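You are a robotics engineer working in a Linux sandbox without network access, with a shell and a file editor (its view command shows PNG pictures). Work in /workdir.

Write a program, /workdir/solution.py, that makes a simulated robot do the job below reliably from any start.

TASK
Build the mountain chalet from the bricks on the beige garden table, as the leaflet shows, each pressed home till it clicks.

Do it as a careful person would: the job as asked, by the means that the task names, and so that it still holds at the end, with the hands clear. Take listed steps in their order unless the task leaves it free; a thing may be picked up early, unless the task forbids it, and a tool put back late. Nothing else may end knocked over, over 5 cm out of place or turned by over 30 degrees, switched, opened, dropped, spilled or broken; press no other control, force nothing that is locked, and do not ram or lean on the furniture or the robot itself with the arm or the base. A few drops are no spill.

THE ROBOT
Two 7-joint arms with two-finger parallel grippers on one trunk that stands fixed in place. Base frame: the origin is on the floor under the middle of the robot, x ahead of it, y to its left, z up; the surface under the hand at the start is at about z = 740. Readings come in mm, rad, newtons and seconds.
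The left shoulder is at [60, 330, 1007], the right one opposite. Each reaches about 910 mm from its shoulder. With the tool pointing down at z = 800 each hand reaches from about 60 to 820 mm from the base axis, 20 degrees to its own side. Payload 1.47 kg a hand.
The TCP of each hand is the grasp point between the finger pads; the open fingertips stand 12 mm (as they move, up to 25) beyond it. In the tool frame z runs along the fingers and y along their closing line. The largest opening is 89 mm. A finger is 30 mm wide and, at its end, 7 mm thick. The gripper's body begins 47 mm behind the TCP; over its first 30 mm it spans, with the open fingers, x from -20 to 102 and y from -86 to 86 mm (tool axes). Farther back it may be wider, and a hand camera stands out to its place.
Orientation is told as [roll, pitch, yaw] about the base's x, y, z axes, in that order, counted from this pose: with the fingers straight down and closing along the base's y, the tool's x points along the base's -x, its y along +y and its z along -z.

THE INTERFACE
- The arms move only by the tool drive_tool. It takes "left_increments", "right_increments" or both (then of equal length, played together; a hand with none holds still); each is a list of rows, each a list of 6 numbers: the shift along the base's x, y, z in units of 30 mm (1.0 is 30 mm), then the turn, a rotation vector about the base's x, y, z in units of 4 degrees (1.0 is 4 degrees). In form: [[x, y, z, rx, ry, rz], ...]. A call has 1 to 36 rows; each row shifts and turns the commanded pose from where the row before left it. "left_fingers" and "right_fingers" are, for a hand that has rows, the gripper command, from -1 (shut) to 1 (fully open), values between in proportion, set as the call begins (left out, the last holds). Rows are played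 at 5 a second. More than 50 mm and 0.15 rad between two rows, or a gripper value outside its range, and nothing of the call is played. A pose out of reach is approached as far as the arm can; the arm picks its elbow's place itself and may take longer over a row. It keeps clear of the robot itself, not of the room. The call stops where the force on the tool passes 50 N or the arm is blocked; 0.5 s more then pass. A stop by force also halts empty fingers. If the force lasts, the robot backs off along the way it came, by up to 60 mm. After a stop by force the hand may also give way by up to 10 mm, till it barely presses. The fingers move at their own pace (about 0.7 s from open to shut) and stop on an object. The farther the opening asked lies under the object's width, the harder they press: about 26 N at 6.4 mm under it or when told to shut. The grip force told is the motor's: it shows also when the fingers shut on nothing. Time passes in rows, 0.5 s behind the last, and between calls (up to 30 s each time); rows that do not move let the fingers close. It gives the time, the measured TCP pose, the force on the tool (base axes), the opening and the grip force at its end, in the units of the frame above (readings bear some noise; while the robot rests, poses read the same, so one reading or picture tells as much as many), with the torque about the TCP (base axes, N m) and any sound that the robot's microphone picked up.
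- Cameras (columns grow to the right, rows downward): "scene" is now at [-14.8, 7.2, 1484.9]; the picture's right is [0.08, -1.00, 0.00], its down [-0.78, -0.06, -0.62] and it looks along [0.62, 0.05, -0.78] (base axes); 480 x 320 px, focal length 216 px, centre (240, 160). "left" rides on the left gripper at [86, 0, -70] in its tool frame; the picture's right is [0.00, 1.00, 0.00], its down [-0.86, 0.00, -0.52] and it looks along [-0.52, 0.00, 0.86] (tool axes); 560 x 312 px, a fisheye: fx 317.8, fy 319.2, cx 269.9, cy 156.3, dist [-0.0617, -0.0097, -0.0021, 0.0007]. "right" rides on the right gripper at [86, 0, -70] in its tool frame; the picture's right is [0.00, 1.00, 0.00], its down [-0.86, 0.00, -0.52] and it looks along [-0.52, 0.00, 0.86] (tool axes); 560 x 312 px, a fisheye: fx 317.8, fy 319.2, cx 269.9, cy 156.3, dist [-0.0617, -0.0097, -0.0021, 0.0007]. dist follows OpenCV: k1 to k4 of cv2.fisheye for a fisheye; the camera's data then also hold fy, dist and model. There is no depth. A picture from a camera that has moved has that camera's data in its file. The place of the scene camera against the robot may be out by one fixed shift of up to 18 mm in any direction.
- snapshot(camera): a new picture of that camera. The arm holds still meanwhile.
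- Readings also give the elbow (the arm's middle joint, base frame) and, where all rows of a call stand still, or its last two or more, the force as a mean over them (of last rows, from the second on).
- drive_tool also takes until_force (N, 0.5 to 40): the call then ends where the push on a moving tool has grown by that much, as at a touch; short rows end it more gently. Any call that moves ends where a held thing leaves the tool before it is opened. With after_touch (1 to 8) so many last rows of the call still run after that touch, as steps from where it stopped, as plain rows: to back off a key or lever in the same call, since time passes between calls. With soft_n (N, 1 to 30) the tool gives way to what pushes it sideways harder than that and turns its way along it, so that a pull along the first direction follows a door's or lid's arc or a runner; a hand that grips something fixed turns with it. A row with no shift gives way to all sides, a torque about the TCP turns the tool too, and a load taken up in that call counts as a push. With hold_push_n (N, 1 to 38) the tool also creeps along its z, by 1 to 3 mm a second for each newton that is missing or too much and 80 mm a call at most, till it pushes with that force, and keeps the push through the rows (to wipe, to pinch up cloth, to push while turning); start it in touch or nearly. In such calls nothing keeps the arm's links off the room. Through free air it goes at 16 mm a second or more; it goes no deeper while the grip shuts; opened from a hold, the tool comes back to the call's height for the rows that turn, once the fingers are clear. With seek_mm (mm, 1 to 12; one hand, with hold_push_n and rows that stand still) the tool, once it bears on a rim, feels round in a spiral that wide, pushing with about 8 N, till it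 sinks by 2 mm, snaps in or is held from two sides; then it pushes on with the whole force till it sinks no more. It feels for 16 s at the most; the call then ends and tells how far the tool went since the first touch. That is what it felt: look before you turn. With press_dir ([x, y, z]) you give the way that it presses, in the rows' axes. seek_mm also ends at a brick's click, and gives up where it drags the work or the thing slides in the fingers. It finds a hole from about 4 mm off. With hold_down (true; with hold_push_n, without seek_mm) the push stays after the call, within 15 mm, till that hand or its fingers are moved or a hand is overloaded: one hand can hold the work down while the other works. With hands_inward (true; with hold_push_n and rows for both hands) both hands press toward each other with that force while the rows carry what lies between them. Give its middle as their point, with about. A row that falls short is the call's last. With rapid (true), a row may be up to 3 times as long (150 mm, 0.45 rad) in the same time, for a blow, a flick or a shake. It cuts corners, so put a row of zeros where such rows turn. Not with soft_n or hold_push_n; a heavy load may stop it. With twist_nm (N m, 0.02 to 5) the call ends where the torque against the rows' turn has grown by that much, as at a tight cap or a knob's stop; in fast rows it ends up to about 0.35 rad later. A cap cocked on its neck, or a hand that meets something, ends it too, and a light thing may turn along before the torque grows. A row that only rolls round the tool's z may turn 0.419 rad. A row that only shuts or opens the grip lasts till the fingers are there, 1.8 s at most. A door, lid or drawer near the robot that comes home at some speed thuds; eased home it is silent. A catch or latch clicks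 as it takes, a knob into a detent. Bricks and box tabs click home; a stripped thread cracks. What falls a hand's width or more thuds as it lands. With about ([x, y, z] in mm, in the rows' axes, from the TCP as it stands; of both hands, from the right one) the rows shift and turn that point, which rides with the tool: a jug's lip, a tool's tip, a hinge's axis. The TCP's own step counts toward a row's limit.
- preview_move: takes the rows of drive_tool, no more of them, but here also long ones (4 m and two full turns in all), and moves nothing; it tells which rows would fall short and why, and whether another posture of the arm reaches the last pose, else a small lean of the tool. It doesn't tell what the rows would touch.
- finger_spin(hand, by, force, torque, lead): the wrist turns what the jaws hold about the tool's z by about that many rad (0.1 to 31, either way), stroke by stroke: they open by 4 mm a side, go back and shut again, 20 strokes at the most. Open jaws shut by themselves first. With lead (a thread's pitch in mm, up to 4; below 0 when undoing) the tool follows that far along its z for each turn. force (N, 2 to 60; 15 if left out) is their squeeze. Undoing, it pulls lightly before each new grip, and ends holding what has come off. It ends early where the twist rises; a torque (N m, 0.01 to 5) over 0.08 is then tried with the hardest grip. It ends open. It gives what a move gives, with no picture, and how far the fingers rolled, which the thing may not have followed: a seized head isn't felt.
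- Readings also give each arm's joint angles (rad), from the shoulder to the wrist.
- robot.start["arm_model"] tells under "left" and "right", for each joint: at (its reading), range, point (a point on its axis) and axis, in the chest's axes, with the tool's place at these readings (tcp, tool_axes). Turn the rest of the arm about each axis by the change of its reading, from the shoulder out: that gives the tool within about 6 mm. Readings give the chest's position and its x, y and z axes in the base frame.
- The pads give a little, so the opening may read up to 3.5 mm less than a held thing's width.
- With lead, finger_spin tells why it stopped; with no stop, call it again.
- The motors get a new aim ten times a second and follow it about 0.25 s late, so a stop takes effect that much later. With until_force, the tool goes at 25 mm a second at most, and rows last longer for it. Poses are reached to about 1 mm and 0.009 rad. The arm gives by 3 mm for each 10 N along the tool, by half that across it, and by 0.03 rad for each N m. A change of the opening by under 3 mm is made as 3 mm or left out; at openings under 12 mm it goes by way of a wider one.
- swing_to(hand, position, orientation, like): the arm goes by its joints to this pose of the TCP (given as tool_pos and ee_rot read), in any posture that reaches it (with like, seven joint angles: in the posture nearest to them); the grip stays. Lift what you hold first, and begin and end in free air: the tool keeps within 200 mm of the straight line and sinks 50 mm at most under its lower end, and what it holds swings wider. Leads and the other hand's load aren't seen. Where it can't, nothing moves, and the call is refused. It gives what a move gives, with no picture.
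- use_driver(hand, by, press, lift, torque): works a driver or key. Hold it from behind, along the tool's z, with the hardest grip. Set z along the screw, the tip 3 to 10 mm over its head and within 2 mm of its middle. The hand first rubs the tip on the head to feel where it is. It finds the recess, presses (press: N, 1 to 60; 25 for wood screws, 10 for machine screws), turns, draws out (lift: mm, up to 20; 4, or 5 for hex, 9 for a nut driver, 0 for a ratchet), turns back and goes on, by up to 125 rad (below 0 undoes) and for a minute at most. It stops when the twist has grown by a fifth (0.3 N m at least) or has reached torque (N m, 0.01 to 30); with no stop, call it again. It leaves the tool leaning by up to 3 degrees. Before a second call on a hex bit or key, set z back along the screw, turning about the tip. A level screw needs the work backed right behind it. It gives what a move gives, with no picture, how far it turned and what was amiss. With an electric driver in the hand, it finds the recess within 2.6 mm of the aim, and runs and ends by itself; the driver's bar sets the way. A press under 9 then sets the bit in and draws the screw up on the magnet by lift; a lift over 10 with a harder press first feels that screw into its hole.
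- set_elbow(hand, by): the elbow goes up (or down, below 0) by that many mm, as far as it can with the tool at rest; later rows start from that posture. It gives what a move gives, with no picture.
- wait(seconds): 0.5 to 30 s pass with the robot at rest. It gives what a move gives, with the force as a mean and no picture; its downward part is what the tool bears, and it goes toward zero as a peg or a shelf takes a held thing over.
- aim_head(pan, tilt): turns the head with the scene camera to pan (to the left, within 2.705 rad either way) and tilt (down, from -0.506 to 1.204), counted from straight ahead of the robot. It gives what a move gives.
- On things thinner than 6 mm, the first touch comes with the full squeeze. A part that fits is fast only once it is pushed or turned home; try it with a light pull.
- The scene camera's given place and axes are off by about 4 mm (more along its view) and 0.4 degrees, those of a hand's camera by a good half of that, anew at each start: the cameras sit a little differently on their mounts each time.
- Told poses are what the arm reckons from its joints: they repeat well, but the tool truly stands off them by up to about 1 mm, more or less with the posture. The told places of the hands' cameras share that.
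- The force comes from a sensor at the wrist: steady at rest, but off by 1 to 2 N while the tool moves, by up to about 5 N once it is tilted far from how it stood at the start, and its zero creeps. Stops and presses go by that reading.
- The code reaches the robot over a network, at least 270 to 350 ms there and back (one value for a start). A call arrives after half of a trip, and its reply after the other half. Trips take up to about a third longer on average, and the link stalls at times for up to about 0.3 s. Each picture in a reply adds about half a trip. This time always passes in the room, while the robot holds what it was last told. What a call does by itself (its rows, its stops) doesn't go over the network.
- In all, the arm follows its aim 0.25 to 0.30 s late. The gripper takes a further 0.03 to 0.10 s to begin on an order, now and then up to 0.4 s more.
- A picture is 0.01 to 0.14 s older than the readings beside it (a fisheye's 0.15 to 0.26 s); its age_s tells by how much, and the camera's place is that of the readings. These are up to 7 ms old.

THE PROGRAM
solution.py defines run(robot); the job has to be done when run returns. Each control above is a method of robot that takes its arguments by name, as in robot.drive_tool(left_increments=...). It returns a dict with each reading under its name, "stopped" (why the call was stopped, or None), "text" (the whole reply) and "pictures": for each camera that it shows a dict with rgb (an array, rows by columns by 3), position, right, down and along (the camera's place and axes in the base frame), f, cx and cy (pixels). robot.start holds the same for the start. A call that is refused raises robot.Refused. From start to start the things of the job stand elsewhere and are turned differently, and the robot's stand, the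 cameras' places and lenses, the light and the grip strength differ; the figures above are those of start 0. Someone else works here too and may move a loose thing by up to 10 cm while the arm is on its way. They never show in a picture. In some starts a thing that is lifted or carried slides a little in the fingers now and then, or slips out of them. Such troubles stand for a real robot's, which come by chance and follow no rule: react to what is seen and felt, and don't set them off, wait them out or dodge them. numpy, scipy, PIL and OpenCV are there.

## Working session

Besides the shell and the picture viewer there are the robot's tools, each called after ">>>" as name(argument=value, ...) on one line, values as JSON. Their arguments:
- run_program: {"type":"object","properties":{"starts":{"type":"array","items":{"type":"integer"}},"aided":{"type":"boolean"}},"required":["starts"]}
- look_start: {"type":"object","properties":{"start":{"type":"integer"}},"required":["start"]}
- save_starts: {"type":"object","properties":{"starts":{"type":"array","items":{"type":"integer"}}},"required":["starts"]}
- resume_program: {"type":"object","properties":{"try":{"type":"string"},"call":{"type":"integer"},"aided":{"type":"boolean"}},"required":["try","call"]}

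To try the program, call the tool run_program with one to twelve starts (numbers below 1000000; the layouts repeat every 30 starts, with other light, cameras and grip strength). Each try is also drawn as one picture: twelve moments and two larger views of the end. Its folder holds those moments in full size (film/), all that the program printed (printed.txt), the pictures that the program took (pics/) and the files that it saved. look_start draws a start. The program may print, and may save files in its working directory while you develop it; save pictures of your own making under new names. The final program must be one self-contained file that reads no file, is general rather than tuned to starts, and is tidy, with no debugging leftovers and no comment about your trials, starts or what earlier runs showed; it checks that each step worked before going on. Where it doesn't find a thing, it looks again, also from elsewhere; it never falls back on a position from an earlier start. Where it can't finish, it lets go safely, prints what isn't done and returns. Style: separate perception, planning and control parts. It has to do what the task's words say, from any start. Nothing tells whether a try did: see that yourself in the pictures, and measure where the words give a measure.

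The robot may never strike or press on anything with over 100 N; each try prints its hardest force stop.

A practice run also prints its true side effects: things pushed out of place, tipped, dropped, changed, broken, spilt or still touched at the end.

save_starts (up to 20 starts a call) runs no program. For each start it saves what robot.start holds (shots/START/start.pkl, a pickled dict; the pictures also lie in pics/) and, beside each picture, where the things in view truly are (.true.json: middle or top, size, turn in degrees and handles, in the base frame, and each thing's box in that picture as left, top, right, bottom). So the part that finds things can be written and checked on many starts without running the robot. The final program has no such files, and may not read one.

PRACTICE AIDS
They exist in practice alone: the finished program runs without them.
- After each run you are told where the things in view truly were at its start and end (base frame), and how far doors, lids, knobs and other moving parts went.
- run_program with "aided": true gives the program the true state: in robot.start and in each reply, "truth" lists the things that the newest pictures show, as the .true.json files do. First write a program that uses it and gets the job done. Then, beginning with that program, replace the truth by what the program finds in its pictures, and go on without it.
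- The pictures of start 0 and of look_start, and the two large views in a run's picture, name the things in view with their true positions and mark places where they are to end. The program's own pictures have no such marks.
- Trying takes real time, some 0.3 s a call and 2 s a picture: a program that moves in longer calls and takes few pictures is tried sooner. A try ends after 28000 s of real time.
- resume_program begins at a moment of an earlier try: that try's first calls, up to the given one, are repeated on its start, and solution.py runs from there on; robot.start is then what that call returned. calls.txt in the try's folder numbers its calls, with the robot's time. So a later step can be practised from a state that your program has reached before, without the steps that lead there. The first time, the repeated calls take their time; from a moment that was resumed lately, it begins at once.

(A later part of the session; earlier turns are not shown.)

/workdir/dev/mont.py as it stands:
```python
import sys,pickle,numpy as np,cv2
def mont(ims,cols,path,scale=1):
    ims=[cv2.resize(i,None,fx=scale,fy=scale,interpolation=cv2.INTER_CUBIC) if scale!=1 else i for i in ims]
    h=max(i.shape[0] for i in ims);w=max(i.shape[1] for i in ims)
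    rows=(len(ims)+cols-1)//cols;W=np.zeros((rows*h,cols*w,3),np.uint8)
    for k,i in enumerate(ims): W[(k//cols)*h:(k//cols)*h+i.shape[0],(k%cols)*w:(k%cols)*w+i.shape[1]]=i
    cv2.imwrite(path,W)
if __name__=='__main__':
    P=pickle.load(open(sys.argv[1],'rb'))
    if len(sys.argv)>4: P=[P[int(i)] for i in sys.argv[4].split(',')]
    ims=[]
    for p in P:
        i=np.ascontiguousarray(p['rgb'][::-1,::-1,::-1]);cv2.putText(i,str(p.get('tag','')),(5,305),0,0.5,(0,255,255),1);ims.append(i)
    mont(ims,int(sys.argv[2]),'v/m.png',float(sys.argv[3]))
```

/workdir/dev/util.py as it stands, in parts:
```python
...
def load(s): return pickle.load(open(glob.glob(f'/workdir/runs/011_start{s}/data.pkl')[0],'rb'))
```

```bash
cd /workdir && cat src/e_plan.py; cat dev/util.py; cat dev/collect.py
```

```text
# ---------------------------------------------------------------------------------------------
# Planning
# ---------------------------------------------------------------------------------------------

SIDES = {"left": 1, "right": -1}
SHOULDERS = {side: np.array([60.0, 330.0 * sign, 1007.0]) for side, sign in SIDES.items()}
TOOL_LENGTH = 247.0
WRIST_OFFSET = 76.0
LONGEST_STRETCH = 637.0
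WIDEST_TWIST = 160.0
FULL_OPENING = 88.8
GRIP_HEIGHT = 30.6
CARRY_HEIGHT = 34.0
HOVER_HEIGHT = 32.0


def tool_pose(position, heading, lean=0.0):
    """A hand whose camera looks along the heading; leaning raises the camera's side."""
    return Pose(np.array(position, float), turn(z=heading) @ turn(y=lean) @ FINGERS_DOWN)


def heading_of(tool):
    return bearing(tool.axes[:, 1]) - 90


def twist_of(side, tool):
    """How far the last joint is turned, about: zero when the camera looks back at the shoulder."""
    return wrap(heading_of(tool) - bearing(tool.origin - SHOULDERS[side]) - 180)


def twisted(side, position, twist, lean=0.0):
    return tool_pose(position, twist + bearing(position - SHOULDERS[side]) + 180, lean)


def stretch_of(side, tool):
    """The distance from the shoulder to the wrist."""
    flange = tool.origin - TOOL_LENGTH * tool.axes[:, 2] - SHOULDERS[side]
    along = flange @ tool.axes[:, 2]
    return np.hypot(along, np.sqrt(max(flange @ flange - along ** 2, 0)) - WRIST_OFFSET)


def reaches(side, tool, spare=0.0):
    steep = tool.axes[2, 2] < -np.cos(np.radians(20))
    return (SIDES[side] * tool.origin[1] > -280 and stretch_of(side, tool) < LONGEST_STRETCH - spare
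            and abs(twist_of(side, tool)) < (WIDEST_TWIST if steep else 85) - spare / 2)


def drawn_in(side, tool, distance):
    return tool.shifted(-distance * direction(bearing(tool.origin - SHOULDERS[side])))


def within_reach(side, tool):
    while stretch_of(side, tool) > LONGEST_STRETCH + 3:
        tool = drawn_in(side, tool, 4)
    return tool


def backed(tool, distance):
    return tool.shifted(-distance * tool.axes[:, 2])


def between(side, start, end, shares):
    """Poses on the straight way from start to end; the hand turns the way its last joint can."""
    twists = [twist_of(side, tool) for tool in (start, end)]
    tilts = [Pose(tool.origin, turn(z=-heading_of(tool)) @ tool.axes @ FINGERS_DOWN).rotation
             for tool in (start, end)]
    for share in shares:
        origin, twist, tilt = ((1 - share) * a + share * b for a, b in ((start.origin, end.origin), twists, tilts))
        yield Pose(origin, twisted(side, origin, twist).axes @ FINGERS_DOWN @ turn(*tilt) @ FINGERS_DOWN)


def turning(side, start, end):
    """The angle that the hand turns through on the way from start to end, at most."""
    poses = list(between(side, start, end, np.linspace(0, 1, 5)))
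    return 4 * max(np.linalg.norm((a.inverse() @ b).rotation) for a, b in zip(poses, poses[1:]))


class Hand:
    """Boxes, in the tool's frame, that hold the gripper at some opening and the brick in it."""

    def __init__(self, opening, held=None):
        tip, pad = fingertip_reach(opening), opening / 2
        boxes = [((-20, -pad - 42, -77), (20, pad + 42, tip - 50)),
                 ((20, -35, -110), (102, 35, -47)),
                 ((-42, -pad - 42, -150), (42, pad + 42, -70)),
                 ((-52, -52, -300), (52, 52, -150))]
        for x, inner, outer, top, bottom in ((15, pad, pad + 7, tip - 18, tip),
                                             (16, pad, pad + 13, tip - 38, tip - 18),
                                             (19, pad - 3, pad + 30, tip - 55, tip - 32)):
            boxes += [((-x, inner, top), (x, outer, bottom)), ((-x, -outer, top), (x, -inner, bottom))]
        if held:
            boxes.append((held.hull.min(0), held.hull.max(0)))
        low, high = np.array(boxes, float).transpose(1, 0, 2)
        self.middles, self.halves = (low + high) / 2, (high - low) / 2

    def distances(self, points):
        outside = np.maximum(abs(points[:, None] - self.middles) - self.halves, 0)
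        return np.sqrt((outside ** 2).sum(-1).min(1))

    def height(self, tool):
        """How far its lowest point lies above the table."""
        return (tool.outward(self.middles)[:, 2] - self.halves @ abs(tool.axes[2])).min() - TABLE_Z


class Obstacles:
    """Parts that the hand has to keep clear of; the leaflet's place is known less well."""
    FAR = 25.0

    def __init__(self, parts):
        self.parts = list(parts)
        self.skins = [part.pose.outward(part.kind.shape.skin) for part in self.parts]
        self.middles = np.array([skin.mean(0) for skin in self.skins])
        self.radii = np.array([np.linalg.norm(skin - skin.mean(0), axis=1).max() for skin in self.skins])

    def gaps(self, hand, tool):
        gaps = np.full(len(self.parts), self.FAR)
        for index in np.flatnonzero(hand.distances(tool.inward(self.middles)) < self.radii + self.FAR):
            points = tool.inward(self.skins[index])
            points = points[(abs(points[:, :2]) < 135).all(1)]
            doubt = 7.0 if self.parts[index].kind is LEAFLET else 0.0
            gaps[index] = hand.distances(points).min(initial=self.FAR + doubt) - doubt
        return gaps

    def gap(self, hand, tool):
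        return self.gaps(hand, tool).min()


def plan_route(side, start, goal, hand, obstacles):
    """Waypoints to the goal that keep clear of the obstacles and pass above any loose brick."""
    margin = min(12.0, obstacles.gap(hand, start) - 1, obstacles.gap(hand, goal) - 1)
    rises = [max(0.0, CARRY_HEIGHT - hand.height(tool)) for tool in (start, goal)]
    heights = [tool.origin[2] + rise for tool, rise in zip((start, goal), rises)]

    def clear(first, last, floor):
        count = int(max(np.linalg.norm(last.origin - first.origin) / 10, turning(side, first, last) / 5)) + 2
        return all(obstacles.gap(hand, tool) >= margin and hand.height(tool) > floor
                   for tool in between(side, first, last, np.linspace(0, 1, count)))

    detours = sorted(itertools.product((-np.inf, 0, 30, 60, 100, 150), (0, 50, 100, 170)),
                     key=lambda detour: max(detour[0], -10) + 0.8 * detour[1])
    for rise, retreat in detours:
        crossing = [within_reach(side, tool.shifted((max(height, max(heights) + rise) - tool.origin[2]) * UP))
                    for tool, height in zip((start, goal), heights)]
        if retreat:
            crossing[1:1] = [drawn_in(side, tool, min(retreat, flat_distance(tool.origin, SHOULDERS[side]) - 300))
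                             for tool in crossing]
        route = [start, *crossing, goal]
        floors = [-np.inf, *[CARRY_HEIGHT - 6] * (len(crossing) - 1), -np.inf]
        if all(map(clear, route, route[1:], floors)):
            return route[1:]
    return None


@dataclass(frozen=True, eq=False)
class Grip:
    """A way to take a brick: the hand's pose, its opening before and after, and the brick in it."""
    side: str
    tool: Pose
    opening: float
    width: float
    held: Part
    slop: float = 0.0


@dataclass(frozen=True, eq=False)
class Move:
    """A brick's way from the table to its seat or, with no seat, to a better place on the table."""
    brick: Part
    grip: Grip
    release: Pose
    seat: Part = None


def symmetries(kind):
    return [Pose.flat(0, 0, 0, yaw) for yaw in np.arange(0, 360, kind.symmetry)]


def width_along(kind, axis):
    return float(np.ptp(kind.shape.corners @ axis))


class Planner:
    """Chooses the next move from what the world shows now."""
    LEANS = (0, 12, 24, 34, 42, 50)

    def __init__(self, world, failures):
        self.world, self.failures = world, failures
        self.leaflet = world.table.leaflet
        self.house = [part.within(world.site) for part in (BARE_PLATE, *CHALET)]

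    def obstacles(self, without=None, structure=None):
        loose = [brick for brick in self.world.loose if brick is not without]
        return Obstacles([self.leaflet, *(structure or self.world.structure), *loose])

    def can_go(self, side, tool, spare=0.0):
        return reaches(side, tool, spare) and not any(
            side == other and np.linalg.norm(tool.origin - pose.origin) < 15
            and np.linalg.norm((pose.inverse() @ tool).rotation) < 8 for other, pose in self.failures)

    def seatings(self, seat, site=None, spare=0.0):
        """The hands that can fill a seat, with the tool's pose in the brick's frame; the best first.

        The fingers hold the brick a little to its outer side, clear of its neighbour.
        """
        place = (site or self.world.site) @ seat.pose
        outward = seat.pose.axes[0] * np.sign(seat.pose.origin[0])
        leaflet, hand = Obstacles([self.leaflet]), Hand(width_along(seat.kind, (0, 1, 0)) + 10)
        options = []
        for side, heading in itertools.product(SIDES, range(0, 360, min(180, seat.kind.symmetry))):
            local = tool_pose(GRIP_HEIGHT * UP + 1.5 * outward, heading)
            tool = place @ local
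            if (all(self.can_go(side, backed(tool, height), spare) for height in (0, HOVER_HEIGHT))
                    and leaflet.gap(hand, tool) > 3 + spare):
                cost = (max(abs(twist_of(side, tool)) - 120, 0) / 20 + max(stretch_of(side, tool) - 580, 0) / 25
                        - direction(heading) @ outward)
                options.append((cost, side, local))
        return [option[1:] for option in sorted(options, key=lambda option: option[0])]

    def workable(self, seats, site=None, spare=0.0):
        return all(self.seatings(seat, site, spare) for seat in seats)

    def next_move(self, seat, favourite=None):
        """The move that brings a brick of the seat's kind to it, or nearer; None if there is none."""
        bricks = sorted((brick for brick in self.world.loose if brick.kind is seat.kind),
                        key=lambda brick: (brick is not favourite,
                                           flat_distance(brick.middle, self.world.site.origin)))
        ways = (self._direct, self._staged, self._unblocked, lambda *task: self._staged(*task, awkward=True))
        move = next(filter(None, (way(brick, seat) for way in ways for brick in bricks)), None)
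        return move and move.seat and self._rescue(move) or move

    def _clear_grip(self, side, tool, aligned, brick, obstacles, slop=0.0, gap=2.0):
        """The grip at this pose with the widest opening that fits between the obstacles, if any."""
        if not (self.can_go(side, tool) and reaches(side, backed(tool, 30), -3)):
            return None
        held = brick.within(aligned.inverse())
        width = float(np.ptp(held.pose.outward(brick.kind.shape.corners)[:, 1]))
        for room in (14, 8):
            opening = width + room + 0.5 * abs(slop)
            hand = Hand(opening)
            if hand.height(tool) > 1 and all(obstacles.gap(hand, backed(tool, back)) > gap for back in (0, 25)):
                return Grip(side, tool, opening, width, held, slop)
        return None

    def _direct(self, brick, seat, seatings=None, obstacles=None, gap=2.0):
        if not brick.upright:
            return None
        obstacles = obstacles or self.obstacles(without=brick)
        for side, local in seatings or self.seatings(seat):
            poses = [brick.pose @ symmetry for symmetry in symmetries(brick.kind)]
            for pose in sorted(poses, key=lambda pose: abs(twist_of(side, pose @ local))):
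                grip = self._clear_grip(side, pose @ local, pose @ local, Part(brick.kind, pose), obstacles, gap=gap)
                if grip:
                    return Move(brick, grip, self.world.site @ seat.pose @ local, seat)
        return None

    def grips(self, brick, obstacles, awkward=False):
        """All ways to take a brick off the table, the surest first."""
        options = []
        for axis, lean, slop, flip, side in itertools.product((1, 0), self.LEANS, (0, -10, 10, -20, 20), (0, 180), SIDES):
            by_lip = brick.kind is SLOPE and axis == 0
            if by_lip and not awkward:
                continue
            heading = bearing(brick.pose.axes[:, axis]) - 90 + flip
            sine = np.sin(np.radians(lean))
            tip = brick.middle - 11 * sine * direction(heading)
            tip[2] = TABLE_Z + (2 + 15 * sine if by_lip else max(7, 3 + 15 * sine))
            aligned = backed(tool_pose(tip, heading, lean), fingertip_reach(width_along(brick.kind, np.eye(3)[axis])))
            pivot = Pose.flat(*brick.middle)
            tool = pivot @ Pose.flat(0, 0, 0, slop) @ pivot.inverse() @ aligned
            if reaches(side, tool):
                cost = lean / 10 + abs(slop) / 5 + 0.3 * (axis == 0) + 10 * by_lip + stretch_of(side, tool) / 500
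                options.append((cost, side, tool, aligned, slop))
        for _, side, tool, aligned, slop in sorted(options, key=lambda option: option[0]):
            grip = self._clear_grip(side, tool, aligned, brick, obstacles, slop)
            if grip:
                yield grip

    def _spots(self, brick, keep_out=()):
        """Free places on the table, those on the way from the brick to the site first."""
        spots = grid(np.arange(380, 800, 20), np.arange(-600, 601, 20), [TABLE_Z])
        others = [*(other.middle for other in self.world.loose if other is not brick), *keep_out]
        room = np.linalg.norm(spots[:, None, :2] - np.reshape(others, (-1, 3))[:, :2], axis=-1).min(1, initial=200)
        from_site = np.linalg.norm(spots - self.world.site.origin, axis=1)
        cost = np.linalg.norm(spots - brick.middle, axis=1) + from_site + 12 * np.maximum(90 - room, 0)
        free = (room > 62) & (from_site > 125) & (self.world.table.margin(spots) > 55)
        return spots[free][np.argsort(cost[free])]

    def set_down(self, brick, grips, seat, keep_out=()):
        """A move with one of the grips to a place from which the brick can go straight to the seat."""
        seatings = self.seatings(seat)
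        now, later = self.obstacles(without=brick), self.obstacles(without=brick, structure=self.house)
        spots = self._spots(brick, keep_out)
        for grip in itertools.islice(grips, 6):
            hand = Hand(grip.opening, grip.held)
            resting = Pose.flat(*brick.middle[:2], TABLE_Z).inverse() @ grip.tool
            yaws = sorted(range(-180, 180, 20), key=abs)
            for spot, yaw in itertools.product(spots, yaws):
                tool = Pose.flat(*spot, yaw) @ resting
                laid = grip.held.within(tool)
                if (self.can_go(grip.side, tool, 10)
                        and any(reaches(side, laid.pose @ symmetry @ local, 24)
                                for side, local in seatings for symmetry in symmetries(brick.kind))
                        and now.gap(hand, tool) > 8 and self._direct(laid, seat, seatings, later, gap=9)):
                    return Move(brick, grip, tool)
        return None

    def _staged(self, brick, seat, awkward=False):
        return self.set_down(brick, self.grips(brick, self.obstacles(without=brick), awkward), seat)

    def clear_away(self, brick, keep_out=()):
        """A move that takes a brick out of the way, to where it will be handy later."""
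        seats = [seat for seat in CHALET if seat.kind is brick.kind and seat not in self.world.built]
        return seats and self.set_down(brick, self.grips(brick, self.obstacles(without=brick)), seats[0], keep_out)

    def _unblocked(self, brick, seat):
        fixed = Obstacles([self.leaflet, *self.world.structure])
        around = self.obstacles(without=brick)
        for grip in itertools.islice(self.grips(brick, fixed), 4):
            gaps = around.gaps(Hand(grip.opening), grip.tool)
            for other in itertools.compress(around.parts, gaps < 4):
                move = other.kind in LOOSE_KINDS and other in self.world.loose and self.clear_away(other, [brick.middle])
                if move:
                    return move
        return None

    def _rescue(self, move):
        """A move that takes away a loose brick which the house would shut in once the seat is filled."""
        grown_house = Obstacles([self.leaflet, *self.world.structure, move.seat.within(self.world.site)])
        for brick in self.world.loose:
            if (brick is not move.brick and flat_distance(brick.middle, self.world.site.origin) < 190
                    and not any(grip.slop == 0 for grip in self.grips(brick, grown_house))):
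                rescue = self.clear_away(brick)
                if rescue:
                    return rescue
        return None

    def better_site(self, seats):
        """The nearest place for the plate at which all these seats can be filled with ease."""
        site, table = self.world.site, self.world.table
        shifts = level_shifts(140, 10)
        for shift in shifts[np.argsort(np.linalg.norm(shifts, axis=1))]:
            moved = site.shifted(shift)
            corners = moved.outward(PLATE.shape.corners)
            if (shift[0] <= 0 and table.margin(corners).min() > 40 and self.workable(seats[::-1], moved, 9)
                    and LEAFLET.shape.distance(self.leaflet.pose.inward(corners)).min() > 10):
                return moved
        return None

    def viewpoint(self, side, spot, twist, height, ahead=20.0):
        """A pose from which the hand's camera sees the spot, as near over it as the arm can go."""
        obstacles, hand = self.obstacles(), Hand(FULL_OPENING)
        over = twisted(side, np.array([*spot[:2], TABLE_Z + height]), twist)
        over = over.shifted(ahead * direction(heading_of(over)))
        for distance in range(0, 300, 10):
            tool = drawn_in(side, over, distance)
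            if self.can_go(side, tool) and obstacles.gap(hand, tool) > 15:
                return tool
        return None
import sys,pickle,glob,types,json,time
sys.path.insert(0,'/workdir/dev')
from mont import mont
src=''.join(open(f).read() for f in sorted(glob.glob('/workdir/src/[a-z]_*.py')))
open('/workdir/dev/_all.py','w').write(src)
from _all import *
np.set_printoptions(precision=2,suppress=True,linewidth=170)
_L={}
def mount_of(start,h):
    tool=Pose(np.array(start[h+'_tool_pos']),Rotation.from_euler('xyz',start[h+'_ee_rot']).as_matrix()@FINGERS_DOWN)
    return tool.inverse()@camera_pose(start['pictures'][h])
def mkview(p,start,corr=None,opening=None,tc=None):
    key=(p['f'],p['cx'])
    if key not in _L:_L[key]=Lens(p)
    cam=camera_pose(p)
    if 'dist' not in p: return View(p,_L[key],cam)
    m=mount_of(start,p['hand']);tool=cam@m.inverse()
    if corr is not None: cam=tool@m.nudged(corr)
    return View(p,_L[key],cam,tool,p.get('opening',opening) if opening is None else opening,tc)
def kind_of(t):
    n=t['name']
    if 'plate' in n:return PLATE
    if 'sloped' in n:return SLOPE
    if 'two-by-two' in n:return CHIMNEY
    return {k.colour:k for k in (GREY,BROWN,WHITE,BLUE,YELLOW)}[n.split()[0]]
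def part_of(t):
    k=kind_of(t);return Part(k,Pose.flat(*t['centre'][:2],TABLE_Z,t['yaw']+(90 if k.shape is BRICK else 0)))
def draw(view,parts,pose=HERE,blockers=(),z=3,crop=True,img=None,col=(0,255,255)):
    im=cv2.resize((255*np.clip(view.rgb/200,0,1)**0.7).astype(np.uint8)[...,::-1].copy(),None,fx=z,fy=z,interpolation=cv2.INTER_CUBIC) if img is None else img
    tr=Track(view,parts,pose,blockers)
    if len(tr.strokes)==0: return im
    uv=(view.project(pose.outward(tr.strokes))+0.5)*z-0.5
    for s in uv: cv2.polylines(im,[np.round(s[1:4]*16).astype(np.int32)],False,col,1,cv2.LINE_AA,4)
    if crop:
        a=np.maximum(uv.reshape(-1,2).min(0)-25,0).astype(int);b=(uv.reshape(-1,2).max(0)+25).astype(int)
        im=im[a[1]:b[1],a[0]:b[0]][::-1,::-1].copy()
    return im
PAL=np.array([(120,170,200),(128,128,128),(20,50,100),(0,0,255),(0,220,255),(0,160,0),(255,0,0),(255,0,255)],np.uint8)
def load(s): return pickle.load(open(glob.glob(f'/workdir/runs/011_start{s}/data.pkl')[0],'rb'))
import numpy as np, pickle
from scipy.spatial.transform import Rotation as Rot
DOWN=np.diag([-1.,1,-1])
def TR(h,lean=0): return Rot.from_euler('yz',[-lean,h],degrees=True).as_matrix()@DOWN
def wrap(a): return (a+180)%360-180
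PICS=[];LOG=[]
class Arm:
    def __init__(s,robot,side):
        s.r=robot;s.side=side;s.S=np.array([60,330 if side=='left' else -330]);s.last=robot.start
        s.p=np.array(robot.start[side+'_tool_pos']);s.lean=0
        q7=np.degrees(robot.start[side+'_joint angles'][6])*(1 if side=='left' else -1)
        tw=wrap(0-s.az(s.p)-180); tw+=360*round((q7-tw)/360); s.h=tw+s.az(s.p)+180
    def az(s,p): return np.degrees(np.arctan2(p[1]-s.S[1],p[0]-s.S[0]))
    def go(s,p,h,lean=0,fingers=None):
        p=np.array(p,float); h=wrap(h-s.az(p)-180)+s.az(p)+180
        n=int(np.ceil(max(np.linalg.norm(p-s.p)/40,(abs(h-s.h)+abs(lean-s.lean))/7.5,1)))
        rows=[]
        for i in range(n):
            a=TR(s.h+(h-s.h)*i/n,s.lean+(lean-s.lean)*i/n);b=TR(s.h+(h-s.h)*(i+1)/n,s.lean+(lean-s.lean)*(i+1)/n)
            rows.append(list((p-s.p)/n/30)+list(np.degrees(Rot.from_matrix(b@a.T).as_rotvec())/4))
        rows+=[[0]*6]*2
        for i in range(0,len(rows),36):
            k={s.side+'_increments':rows[i:i+36]}
            if fingers is not None:k[s.side+'_fingers']=fingers
            o=s.r.drive_tool(**k)
        s.last=o;m=np.array(o[s.side+'_tool_pos']);R=Rot.from_euler('xyz',o[s.side+'_ee_rot']).as_matrix()@DOWN
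        e=np.degrees(Rot.from_matrix(R@TR(h,lean).T).magnitude())
        LOG.append((s.side,p,h,lean,m,e,o[s.side+'_joint angles'],o[s.side+'_elbow'],o['stopped'],o['t']))
        if np.linalg.norm(m-p)>3 or e>1 or o['stopped']:
            print('SHORT',s.side,p.round(),round(h),m,round(e,1),o[s.side+'_joint angles'],o['stopped'],[l for l in o['text'].split('\n') if 'short' in l])
            p=m;h+=wrap(np.degrees(o[s.side+'_ee_rot'][2])-h)
        s.p,s.h,s.lean=p,h,lean
    def snap(s,tag,cam=None):
        o=s.r.snapshot(camera=cam or s.side);p=dict(o['pictures'][cam or s.side])
        p.update(tag=tag,hand=s.side,tool=(s.last[s.side+'_tool_pos'],s.last[s.side+'_ee_rot']),opening=s.last[s.side+'_opening'],truth=o.get('truth'),joints=s.last[s.side+'_joint angles']);PICS.append(p)
        for t in o['truth']: TH[(t['name'],tuple(t['centre']))]=t
TH={}
def run(robot):
    for t in robot.start['truth']: TH[(t['name'],tuple(t['centre']))]=t
    L,R=Arm(robot,'left'),Arm(robot,'right')
    def park(A,sg): A.go([300,sg*480,1000],sg*75)
    park(L,1);park(R,-1)
    L.snap('scene','scene')
    for A,sg in((L,1),(R,-1)):
        A.go([400,sg*370,1030],sg*35);A.snap('survey')
        A.go([430,sg*110,1030],0);A.snap('survey')
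        park(A,sg)
    pl=[t for t in TH.values() if 'plate' in t['name']][-1];c=np.array(pl['centre'][:2])
    A,sg=(L,1) if c[1]>0 else (R,-1)
    az=A.az(c);D=np.linalg.norm(c-A.S)
    for d,z,off in((40,880,0),(40,825,20),(90,830,0),(140,840,45),(-140,840,45),(-90,870,10),(-40,830,0)):
        h=az+sg*d;dirn=np.array([np.cos(np.radians(h)),np.sin(np.radians(h))])
        p=c+dirn*off; q=p-A.S; p=A.S+q*min(1,705/np.linalg.norm(q))
        A.go([*p,z],h);A.snap('plate')
    A.go([*A.p[:2],900],A.h);park(A,sg)
    B=[t for t in TH.values() if 'plate' not in t['name']]
    for A,sg in((L,1),(R,-1)):
        mine=[t for t in B if t['centre'][1]*sg>0 and np.linalg.norm(t['centre'][:2]-A.S)<660]
        mine.sort(key=lambda t:-sg*t['centre'][1])
        for t in mine[:5]:
            c=np.array(t['centre'][:2]);h=t['yaw']+(0 if 'sloped' in t['name'] else 90)
            if abs(wrap(h-A.az(c)-180))>(110 if c[0]<620 else 0) and abs(wrap(h-A.az(c)))<(90 if c[0]<620 else 20): h+=180
            A.go([*c,860],h,fingers=0.45);A.snap('close')
        A.go([*A.p[:2],900],A.h);park(A,sg)
    st={k:v for k,v in robot.start.items()}
    pickle.dump(dict(pics=PICS,log=LOG,things=list(TH.values()),start=st),open('data.pkl','wb'))
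    print(len(PICS),len(TH))
```

View /workdir/start0/pics/000_scene.png

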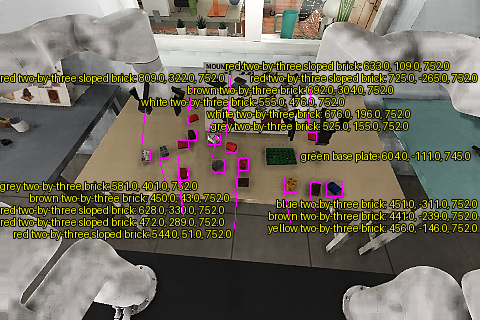

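```bash
cd /workdir && ls runs runs/010_start0 | head -40; cut -c1-170 runs/010_start0/printed.txt | head -70; head -c 900 runs/010_start0/calls.txt
```

```text
runs:
002_start1
004_start0
005_start0
006_start0
007_start0
008_start0
009_start0
010_start0
011_start31
011_start33
011_start35
011_start37
011_start54
011_start56

runs/010_start0:
calls.txt
film
film.png
pics
pics.pkl
printed.txt
solution.py
l go [ 350  600 1017] [349.6, 600.6, 1017.0] [0.0, -0.002, 0.002] F [0.1, 0.0, 0.2] T [0.01, 0.02, 0.0] op 88.8 0.1 t 2.9 
===== brown 0 0 0
r go [ 440.4 -191.2  942.2] [439.3, -190.7, 941.1] [-0.007, 0.002, -1.576] F [-0.3, 0.3, 0.1] T [-0.05, -0.05, 0.0] op 88.8 0.0 t 6.6 
r go [ 441 -239  850] [439.7, -239.0, 849.7] [-0.002, 0.002, -1.852] F [0.1, 0.1, -0.3] T [-0.01, 0.01, 0.0] op 62.0 0.0 t 8.4 
r go [ 441.  -239.   770.6] [440.0, -238.8, 770.5] [-0.002, 0.002, -1.85] F [0.2, 0.3, 0.0] T [-0.05, 0.02, 0.01] op 62.0 0.0 t 11.1 
r grip [440.1, -238.7, 770.7] [-0.002, 0.002, -1.85] F [-0.1, 0.0, 0.2] T [0.0, -0.01, 0.0] op 47.5 25.5 t 13.3 
r go [ 441 -239  850] [440.5, -237.9, 850.3] [-0.002, 0.002, -1.85] F [-0.1, 0.2, 0.1] T [-0.03, -0.02, 0.0] op 47.5 25.8 t 15.9 
r go [ 604.  -111.   827.3] [603.1, -110.5, 826.6] [-0.005, -0.002, -1.45] F [-0.1, 0.4, -0.5] T [-0.06, -0.02, 0.0] op 47.5 25.6 t 18.4 
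r go [ 611.9 -110.   811.3] [611.7, -109.8, 810.5] [-0.005, -0.002, -1.452] F [-0.1, 0.4, 0.0] T [-0.06, -0.02, 0.01] op 47.5 25.7 t 20.4 
([612.0, -111.0, 792.0], -173.0, 0, [780.0, 804.0]) ([604.0, -111.0, 745.0], 97.0, 0, [740.0, 751.0])
r go [ 611.9 -110.   786.3] [611.6, -110.1, 786.1] [-0.005, -0.002, -1.452] F [-0.1, -0.1, -0.2] T [0.01, -0.01, 0.0] op 47.5 25.6 t 22.6 
r go [ 611.9 -110.   785.3] [611.7, -109.9, 785.2] [-0.005, -0.002, -1.452] F [0.1, -0.2, -0.1] T [0.03, 0.01, 0.01] op 47.5 25.9 t 24.1 
r drive [615.9, -109.1, 773.5] [0.0, 0.002, -1.452] F [-0.5, -0.3, 1.2] T [-0.02, -0.08, -0.01] op 47.5 25.4 t 28.8 ['heard: click', 'stopped in row 15 (rig']
r drive [615.8, -108.6, 773.5] [0.0, 0.002, -1.452] F [-0.2, 0.2, 0.5] T [-0.02, 0.05, 0.01] op 47.5 25.9 t 30.1 
([616.0, -110.0, 758.0], -173.0, 0, [746.0, 770.0]) ([608.0, -111.0, 745.0], 97.0, 0, [740.0, 751.0])
r grip [615.8, -108.7, 773.5] [0.0, 0.002, -1.452] F [-0.3, 0.0, 0.1] T [0.01, -0.04, 0.01] op 57.5 0.1 t 32.7 
r go [ 615.8 -108.7  823.5] [615.9, -108.7, 823.4] [0.0, 0.002, -1.452] F [-0.1, -0.1, 0.1] T [0.02, 0.0, 0.0] op 57.5 0.0 t 34.5 
([616.0, -109.0, 758.0], -173.0, 0, [746.0, 770.0]) ([608.0, -110.0, 745.0], 97.0, 0, [740.0, 751.0])
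===== blue 2 0 1
r go [ 451 -311  850] [450.9, -311.0, 849.6] [-0.003, -0.003, -0.824] F [0.0, 0.2, -0.2] T [-0.04, 0.01, 0.0] op 62.5 0.1 t 37.7 
r go [ 451.  -311.   770.6] [451.1, -310.9, 770.4] [-0.003, -0.003, -0.824] F [-0.1, 0.3, 0.2] T [-0.05, -0.02, 0.0] op 62.5 0.0 t 40.3 
r grip [451.1, -310.9, 770.6] [-0.003, -0.003, -0.824] F [-0.1, 0.2, 0.1] T [-0.03, -0.02, 0.0] op 47.5 25.9 t 42.4 
r go [ 451 -311  850] [451.5, -310.9, 849.8] [-0.003, -0.003, -0.824] F [0.0, 0.3, -0.2] T [-0.05, 0.0, 0.0] op 47.5 25.5 t 45.0 
r go [ 604.  -111.   827.3] [604.0, -110.5, 826.9] [0.0, 0.002, -1.446] F [-0.3, -0.1, -0.2] T [0.02, -0.03, 0.0] op 47.5 25.5 t 47.8 
r go [611.7 -74.3 811.3] [611.7, -74.1, 811.0] [0.0, 0.002, -1.446] F [-0.5, 0.2, 0.1] T [-0.02, -0.07, 0.0] op 47.5 25.0 t 50.0 
([612.0, -75.0, 792.0], 7.0, 0, [781.0, 804.0]) ([608.0, -110.0, 745.0], 97.0, 0, [740.0, 751.0])
r go [611.7 -74.3 786.3] [611.5, -73.5, 786.4] [0.0, 0.002, -1.446] F [0.0, 0.1, -0.5] T [-0.01, 0.0, 0.01] op 47.5 25.6 t 52.2 
r go [612.  -77.3 785.3] [612.4, -77.3, 785.9] [0.0, 0.002, -1.446] F [-0.3, -0.1, -0.3] T [0.02, -0.04, 0.0] op 47.5 25.3 t 53.7 
r drive [613.2, -77.3, 781.0] [0.0, 0.0, -1.446] F [-0.7, -0.1, 0.4] T [0.0, -0.07, 0.0] op 47.5 25.8 t 56.7 ['stopped in row 8 (righ']
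r drive [615.8, -76.1, 777.9] [0.009, 0.005, -1.445] F [-5.0, -2.2, 23.2] T [-0.03, 0.24, 0.03] op 47.5 25.5 t 59.1 
r drive [615.9, -76.1, 777.8] [0.007, 0.005, -1.445] F [-5.4, -2.2, 23.5] T [-0.03, 0.27, 0.0] op 47.5 25.4 t 60.4 
([616.0, -77.0, 762.0], 7.0, 0, [750.0, 774.0]) ([611.0, -109.0, 745.0], 97.0, 0, [740.0, 751.0])
r grip [616.6, -75.9, 777.3] [0.005, 0.005, -1.445] F [-0.3, 0.1, -0.3] T [-0.02, -0.05, 0.0] op 57.5 0.0 t 63.5 
r go [616.6 -75.9 827.3] [612.3, -77.1, 811.4] [-0.003, -0.003, -1.445] F [-0.1, 0.0, -0.4] T [0.0, -0.02, 0.0] op 57.5 0.0 t 65.4 
([617.0, -76.0, 762.0], 7.0, 0, [750.0, 773.0]) ([613.0, -109.0, 745.0], 97.0, 0, [740.0, 751.0])
===== yellow -2 0 2
r go [ 456 -146  850] [456.3, -145.5, 850.1] [-0.002, 0.003, -2.026] F [0.0, 0.2, 0.0] T [-0.03, 0.0, 0.01] op 62.5 0.1 t 68.2 
r go [ 456.  -146.   770.6] [455.4, -146.2, 770.8] [-0.002, 0.003, -2.024] F [-0.4, 0.2, -0.3] T [-0.03, -0.06, 0.01] op 62.5 0.0 t 70.8 
r grip [455.4, -146.2, 771.0] [-0.002, 0.003, -2.024] F [-0.7, 0.1, -0.3] T [-0.02, -0.08, 0.01] op 47.5 25.8 t 72.9 
r go [ 456 -146  850] [455.5, -146.3, 850.0] [-0.002, 0.003, -2.024] F [0.0, -0.4, -0.6] T [0.06, 0.0, 0.02] op 47.5 25.9 t 75.5 
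r go [ 604.  -111.   827.3] [604.1, -111.5, 827.6] [0.0, 0.002, -1.455] F [-0.2, -0.2, -0.3] T [0.03, -0.02, 0.01] op 47.5 25.9 t 77.8 
r go [ 625.2 -142.8  811.3] [625.2, -142.5, 811.7] [0.003, 0.002, -1.449] F [-0.1, 0.0, -0.3] T [0.0, -0.02, 0.01] op 47.5 26.4 t 80.0 
([625.0, -142.0, 793.0], -173.0, 0, [781.0, 804.0]) ([613.0, -109.0, 745.0], 97.0, 0, [740.0, 751.0])
r go [ 625.2 -142.8  786.3] [624.7, -142.9, 786.7] [0.003, 0.002, -1.45] F [0.1, 0.1, -0.1] T [-0.01, 0.01, 0.01] op 47.5 25.4 t 82.2 
r go [ 624.8 -139.8  785.3] [624.6, -139.7, 786.2] [0.003, 0.002, -1.449] F [0.1, 0.0, -0.3] T [0.0, 0.02, 0.01] op 47.5 25.6 t 83.7 
r drive [625.1, -139.6, 780.8] [0.003, 0.002, -1.45] F [0.0, -0.1, 0.3] T [0.02, -0.02, 0.01] op 47.5 25.8 t 86.8 ['stopped in row 9 (righ']
r drive [625.7, -139.5, 780.5] [0.007, 0.004, -1.449] F [-0.6, -0.5, 5.8] T [-0.02, 0.06, 0.02] op 47.5 25.9 t 88.0 
r drive [626.4, -139.1, 780.3] [0.007, 0.004, -1.449] F [-3.8, -1.1, 12.6] T [-0.05, 0.13, 0.02] op 47.5 26.0 t 89.3 
r drive [626.9, -138.9, 780.0] [0.009, 0.004, -1.449] F [-5.2, -1.6, 17.0] T [-0.06, 0.14, 0.02] op 47.5 26.0 t 90.6 
r drive [627.4, -139.0, 777.3] [0.009, 0.005, -1.449] F [-4.1, -0.7, 18.1] T [-0.05, 0.15, 0.02] op 47.5 25.9 t 91.9 ['heard: click']
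r drive [627.4, -139.0, 777.3] [0.009, 0.005, -1.449] F [-3.8, -0.5, 17.6] T [-0.08, 0.14, 0.04] op 47.5 25.7 t 93.1 
([628.0, -139.0, 758.0], -173.0, 0, [746.0, 770.0]) ([616.0, -108.0, 745.0], 97.0, 0, [740.0, 751.0])
r grip [627.7, -138.8, 776.8] [0.009, 0.005, -1.449] F [-0.2, 0.2, 0.0] T [-0.02, -0.03, 0.01] op 57.5 0.1 t 96.2 
r go [ 627.7 -138.8  826.8] [624.4, -139.7, 814.6] [0.0, 0.005, -1.449] F [-0.1, -0.2, -0.2] T [0.03, -0.03, 0.01] op 57.5 0.0 t 98.0 
([628.0, -138.0, 758.0], -173.0, 0, [746.0, 770.0]) ([616.0, -108.0, 745.0], 97.0, 0, [740.0, 751.0])
===== red 3 1 2
r go [ 674.7 -202.4  832.3] [675.4, -202.9, 833.0] [0.005, -0.006, -3.025] F [-0.5, 0.3, -0.1] T [-0.04, -0.09, 0.02] op 57.5 0.1 t 102.2 
r go [ 725 -265  850] [725.6, -265.4, 850.8] [0.004, -0.005, 3.012] F [0.2, -0.1, 0.0] T [0.0, 0.02, 0.01] op 62.5 0.1 t 104.4 
r go [ 725.  -265.   770.6] [725.8, -265.2, 771.3] [0.004, -0.003, 3.014] F [-0.2, -0.1, -0.3] T [0.02, -0.04, 0.0] op 62.5 0.1 t 107.0 
r grip [725.9, -265.2, 771.6] [0.004, -0.003, 3.014] F [-0.4, 0.0, -0.1] T [0.0, -0.07, 0.01] op 47.5 26.0 t 109.3 
r go [ 725 -265  850] [725.5, -265.7, 850.8] [0.004, -0.003, 3.014] F [0.1, -0.2, -0.2] T [0.03, 0.0, 0.01] op 47.5 25.7 t 111.9 
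r go [ 604.  -111.   846.5] [604.1, -111.8, 846.9] [0.004, -0.005, 1.693] F [0.2, 0.2, -0.1] T [-0.02, 0.02, 0.01] op 47.5 25.9 t 115.6 
r go [618.1 -59.4 830.5] [617.9, -59.9, 831.0] [0.005, -0.007, 1.693] F [-0.2, 0.0, -0.2] T [0.0, -0.03, 0.01] op 47.5 25.4 t 117.8 
([618.0, -59.0, 811.0], 97.0, 0, [800.0, 823.0]) ([616.0, -108.0, 745.0], 97.0, 0, [740.0, 751.0])
r go [618.1 -59.4 805.5] [618.3, -60.6, 806.6] [0.005, -0.005, 1.693] F [-0.1, 0.2, -0.2] T [-0.03, -0.02, 0.01] op 47.5 25.9 t 120.0 
r go [618.1 -59.4 804.5] [618.3, -60.5, 805.6] [0.005, -0.005, 1.693] F [-0.2, 0.0, -0.3] T [0.0, -0.04, 0.01] op 47.5 26.1 t 121.4 
r drive [618.3, -60.0, 803.8] [0.005, -0.005, 1.693] F [0.2, 0.3, 0.2] T [-0.01, 0.01, 0.01] op 47.5 26.2 t 123.7 ['stopped in row 5 (righ']
r drive [619.1, -59.5, 803.1] [0.004, -0.007, 1.693] F [0.2, 1.2, 4.3] T [-0.02, 0.01, 0.0] op 47.5 26.4 t 125.1 
r drive [618.9, -59.6, 800.3] [0.002, -0.007, 1.693] F [-1.4, 0.8, 6.7] T [-0.05, 0.01, -0.02] op 47.5 26.2 t 126.4 
r drive [619.3, -59.6, 800.1] [0.003, -0.005, 1.693] F [-3.6, 0.1, 12.1] T [-0.08, 0.17, -0.03] op 47.5 25.7 t 127.6 
1 2.9 s drive_tool
2 6.6 s drive_tool
3 8.4 s drive_tool
4 8.8 s snapshot
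5 11.1 s drive_tool
6 13.3 s drive_tool
7 13.7 s snapshot
8 15.9 s drive_tool
9 18.4 s drive_tool
10 18.8 s snapshot
11 20.4 s drive_tool
12 20.8 s snapshot
13 22.6 s drive_tool
14 24.1 s drive_tool
15 24.4 s snapshot
16 28.8 s drive_tool
17 30.1 s drive_tool
18 30.4 s snapshot
19 32.7 s drive_tool
20 34.5 s drive_tool
21 34.9 s snapshot
22 37.7 s drive_tool
23 38.1 s snapshot
24 40.3 s drive_tool
25 42.4 s drive_tool
26 42.8 s snapshot
27 45.0 s drive_tool
28 47.8 s drive_tool
29 48.2 s snapshot
30 50.0 s drive_tool
31 50.4 s snapshot
32 52.2 s drive_tool
33 53.7 s drive_tool
34 54.0 s snapshot
35 56.7 s drive_tool
36 59.1 s drive_tool
37 60.4 s drive_tool
38 60.8 s snapshot
39 63.5 s drive_tool
40 65.4 s drive_tool
41 65.8 s snapshot
42 68.2 s drive_tool
43 68.6 s snapshot
44 70.8 s drive_tool
45 72.9 s drive_too
```

```bash
cd /workdir && cat dev/t7.py dev/t3.py dev/mont.py; python - <<'E'
import json
t=json.load(open('shots/0/pics/000_scene.true.json'))
print(t.keys()); print(t['things'][:2])
E
```

```text
from util import *
C=pickle.load(open('calib.pkl','rb'))
rows=[];ims=[]
for s in map(int,sys.argv[1:]):
    D=load(s);vs=[mkview(D['pics'][i],D['start']) for i in range(5)];tb=Table(vs)
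    tr=[part_of(t) for t in D['things']];pl=[p for p in tr if p.kind is PLATE][0]
    tc={D['pics'][i]['hand']:vs[i].table_colour for i in (2,4)};T=[];o=[]
    for i in range(1,len(D['pics'])):
        p=D['pics'][i];cal=p['hand']==C[s][0] and s!=54;v=mkview(p,D['start'],C[s][1][:6] if cal else None,tc=tc[p['hand']])
        if i<12:
            t0=time.time();ps,su=search_site(v,[BARE_PLATE],tb.open_top(v),4);o.append(f'{flat_distance(ps.origin,pl.pose.origin):.0f}/{su:.2f}' if ps else '-');ts=time.time()-t0
        us=tb.open_top(v)&~grown(v.fill(pl.hull),2)
        t0=time.time();S=list(BrickFinder(v,us).find_all());T.append(time.time()-t0)
        for q in S:
            n=min(tr,key=lambda t:flat_distance(t.pose.origin,q.part.pose.origin));d=flat_distance(n.pose.origin,q.part.pose.origin)
            if d>25 and q.part.kind is CHIMNEY: continue
            dy=wrap(q.part.pose.yaw-n.pose.yaw,n.kind.symmetry);ok=q.part.kind is n.kind
            im=cv2.resize(draw(v,[Part(q.part.kind,HERE)],q.part.pose,z=3),(150,150))
            rows.append(dict(s=s,i=i,tag=p['tag'],kind=q.part.kind.name,true=n.kind.name if d<25 else None,d=d,dy=dy,m=q.merit,r=q.doubt,ok=ok,cal=cal,im=im))
        for t in tr:
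            if t.kind is not PLATE and v.read(us,v.project(t.hull)).all() and v.shows(v.project(t.hull)).all() and not any(flat_distance(t.pose.origin,q.part.pose.origin)<15 for q in S): print('MISS',s,i,t.kind.name,round(np.linalg.norm(t.middle-v.camera.origin)))
    print(s,'time',np.mean(T).round(2),np.max(T).round(2),'site',' '.join(o),round(ts,2))
pickle.dump(rows,open(f'rows{sys.argv[1]}.pkl','wb'))
from util import *
def calib(D,idx,pl,others):
    vs=[mkview(D['pics'][i],D['start']) for i in idx];m=mount_of(D['start'],D['pics'][idx[0]]['hand'])
    rel=[v.camera.inverse()@fit_pose([v],[BARE_PLATE],pl.pose,[5,5,5,2,2,2],(4,3,2,1.5,1,1),others)[0] for v in vs]
    from scipy.optimize import least_squares
    def res(x):
        out=[x[:6]/[2,2,2,.3,.3,.3]]
        for v,r in zip(vs,rel):
            d=(pl.pose.nudged(np.r_[x[6:8],0,0,0,x[8]])).inverse()@v.tool@m.nudged(x[:6])@r
            out.append(np.r_[d.origin/0.3,Rotation.from_matrix(d.axes).as_rotvec(degrees=True)/0.15])
        return np.concatenate(out)
    r=least_squares(res,np.zeros(9))
    return r.x,r.fun[6:].reshape(-1,6)*[.3,.3,.3,.15,.15,.15]
if __name__=='__main__':
  C={}
  for s in (31,33,35,37,54,56):
    D=load(s);pl=[part_of(t) for t in D['things'] if 'plate' in t['name']][-1]
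    others=[part_of(t) for t in D['things'] if 'plate' not in t['name']]
    x,f=calib(D,range(5,12),pl,others);C[s]=(D['pics'][5]['hand'],x)
    print(s,D['pics'][5]['hand'],x,'rms',np.sqrt((f**2).mean(0)))
    for idx in ((6,8),(6,9),(5,7,9),(7,10),(6,),(5,6)): print('   ',idx,calib(D,idx,pl,others)[0]-x)
  pickle.dump(C,open('calib.pkl','wb'))
import sys,pickle,numpy as np,cv2
def mont(ims,cols,path,scale=1):
    ims=[cv2.resize(i,None,fx=scale,fy=scale,interpolation=cv2.INTER_CUBIC) if scale!=1 else i for i in ims]
    h=max(i.shape[0] for i in ims);w=max(i.shape[1] for i in ims)
    rows=(len(ims)+cols-1)//cols;W=np.zeros((rows*h,cols*w,3),np.uint8)
    for k,i in enumerate(ims): W[(k//cols)*h:(k//cols)*h+i.shape[0],(k%cols)*w:(k%cols)*w+i.shape[1]]=i
    cv2.imwrite(path,W)
if __name__=='__main__':
    P=pickle.load(open(sys.argv[1],'rb'))
    if len(sys.argv)>4: P=[P[int(i)] for i in sys.argv[4].split(',')]
    ims=[]
    for p in P:
        i=np.ascontiguousarray(p['rgb'][::-1,::-1,::-1]);cv2.putText(i,str(p.get('tag','')),(5,305),0,0.5,(0,255,255),1);ims.append(i)
    mont(ims,int(sys.argv[2]),'v/m.png',float(sys.argv[3]))
dict_keys(['time_s', 'things'])
[{'name': 'green base plate', 'centre': [604.0, -111.0, 745.0], 'size': [128.0, 96.0, 11.0], 'yaw': 97.0, 'tilt': 0, 'foot_top_z': [740.0, 751.0], 'box': [265, 147, 297, 165]}, {'name': 'grey two-by-three brick', 'centre': [581.0, 401.0, 752.0], 'size': [48.0, 32.0, 23.0], 'yaw': 31.0, 'tilt': 0, 'foot_top_z': [740.0, 763.0], 'box': [159, 145, 169, 158]}]
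```

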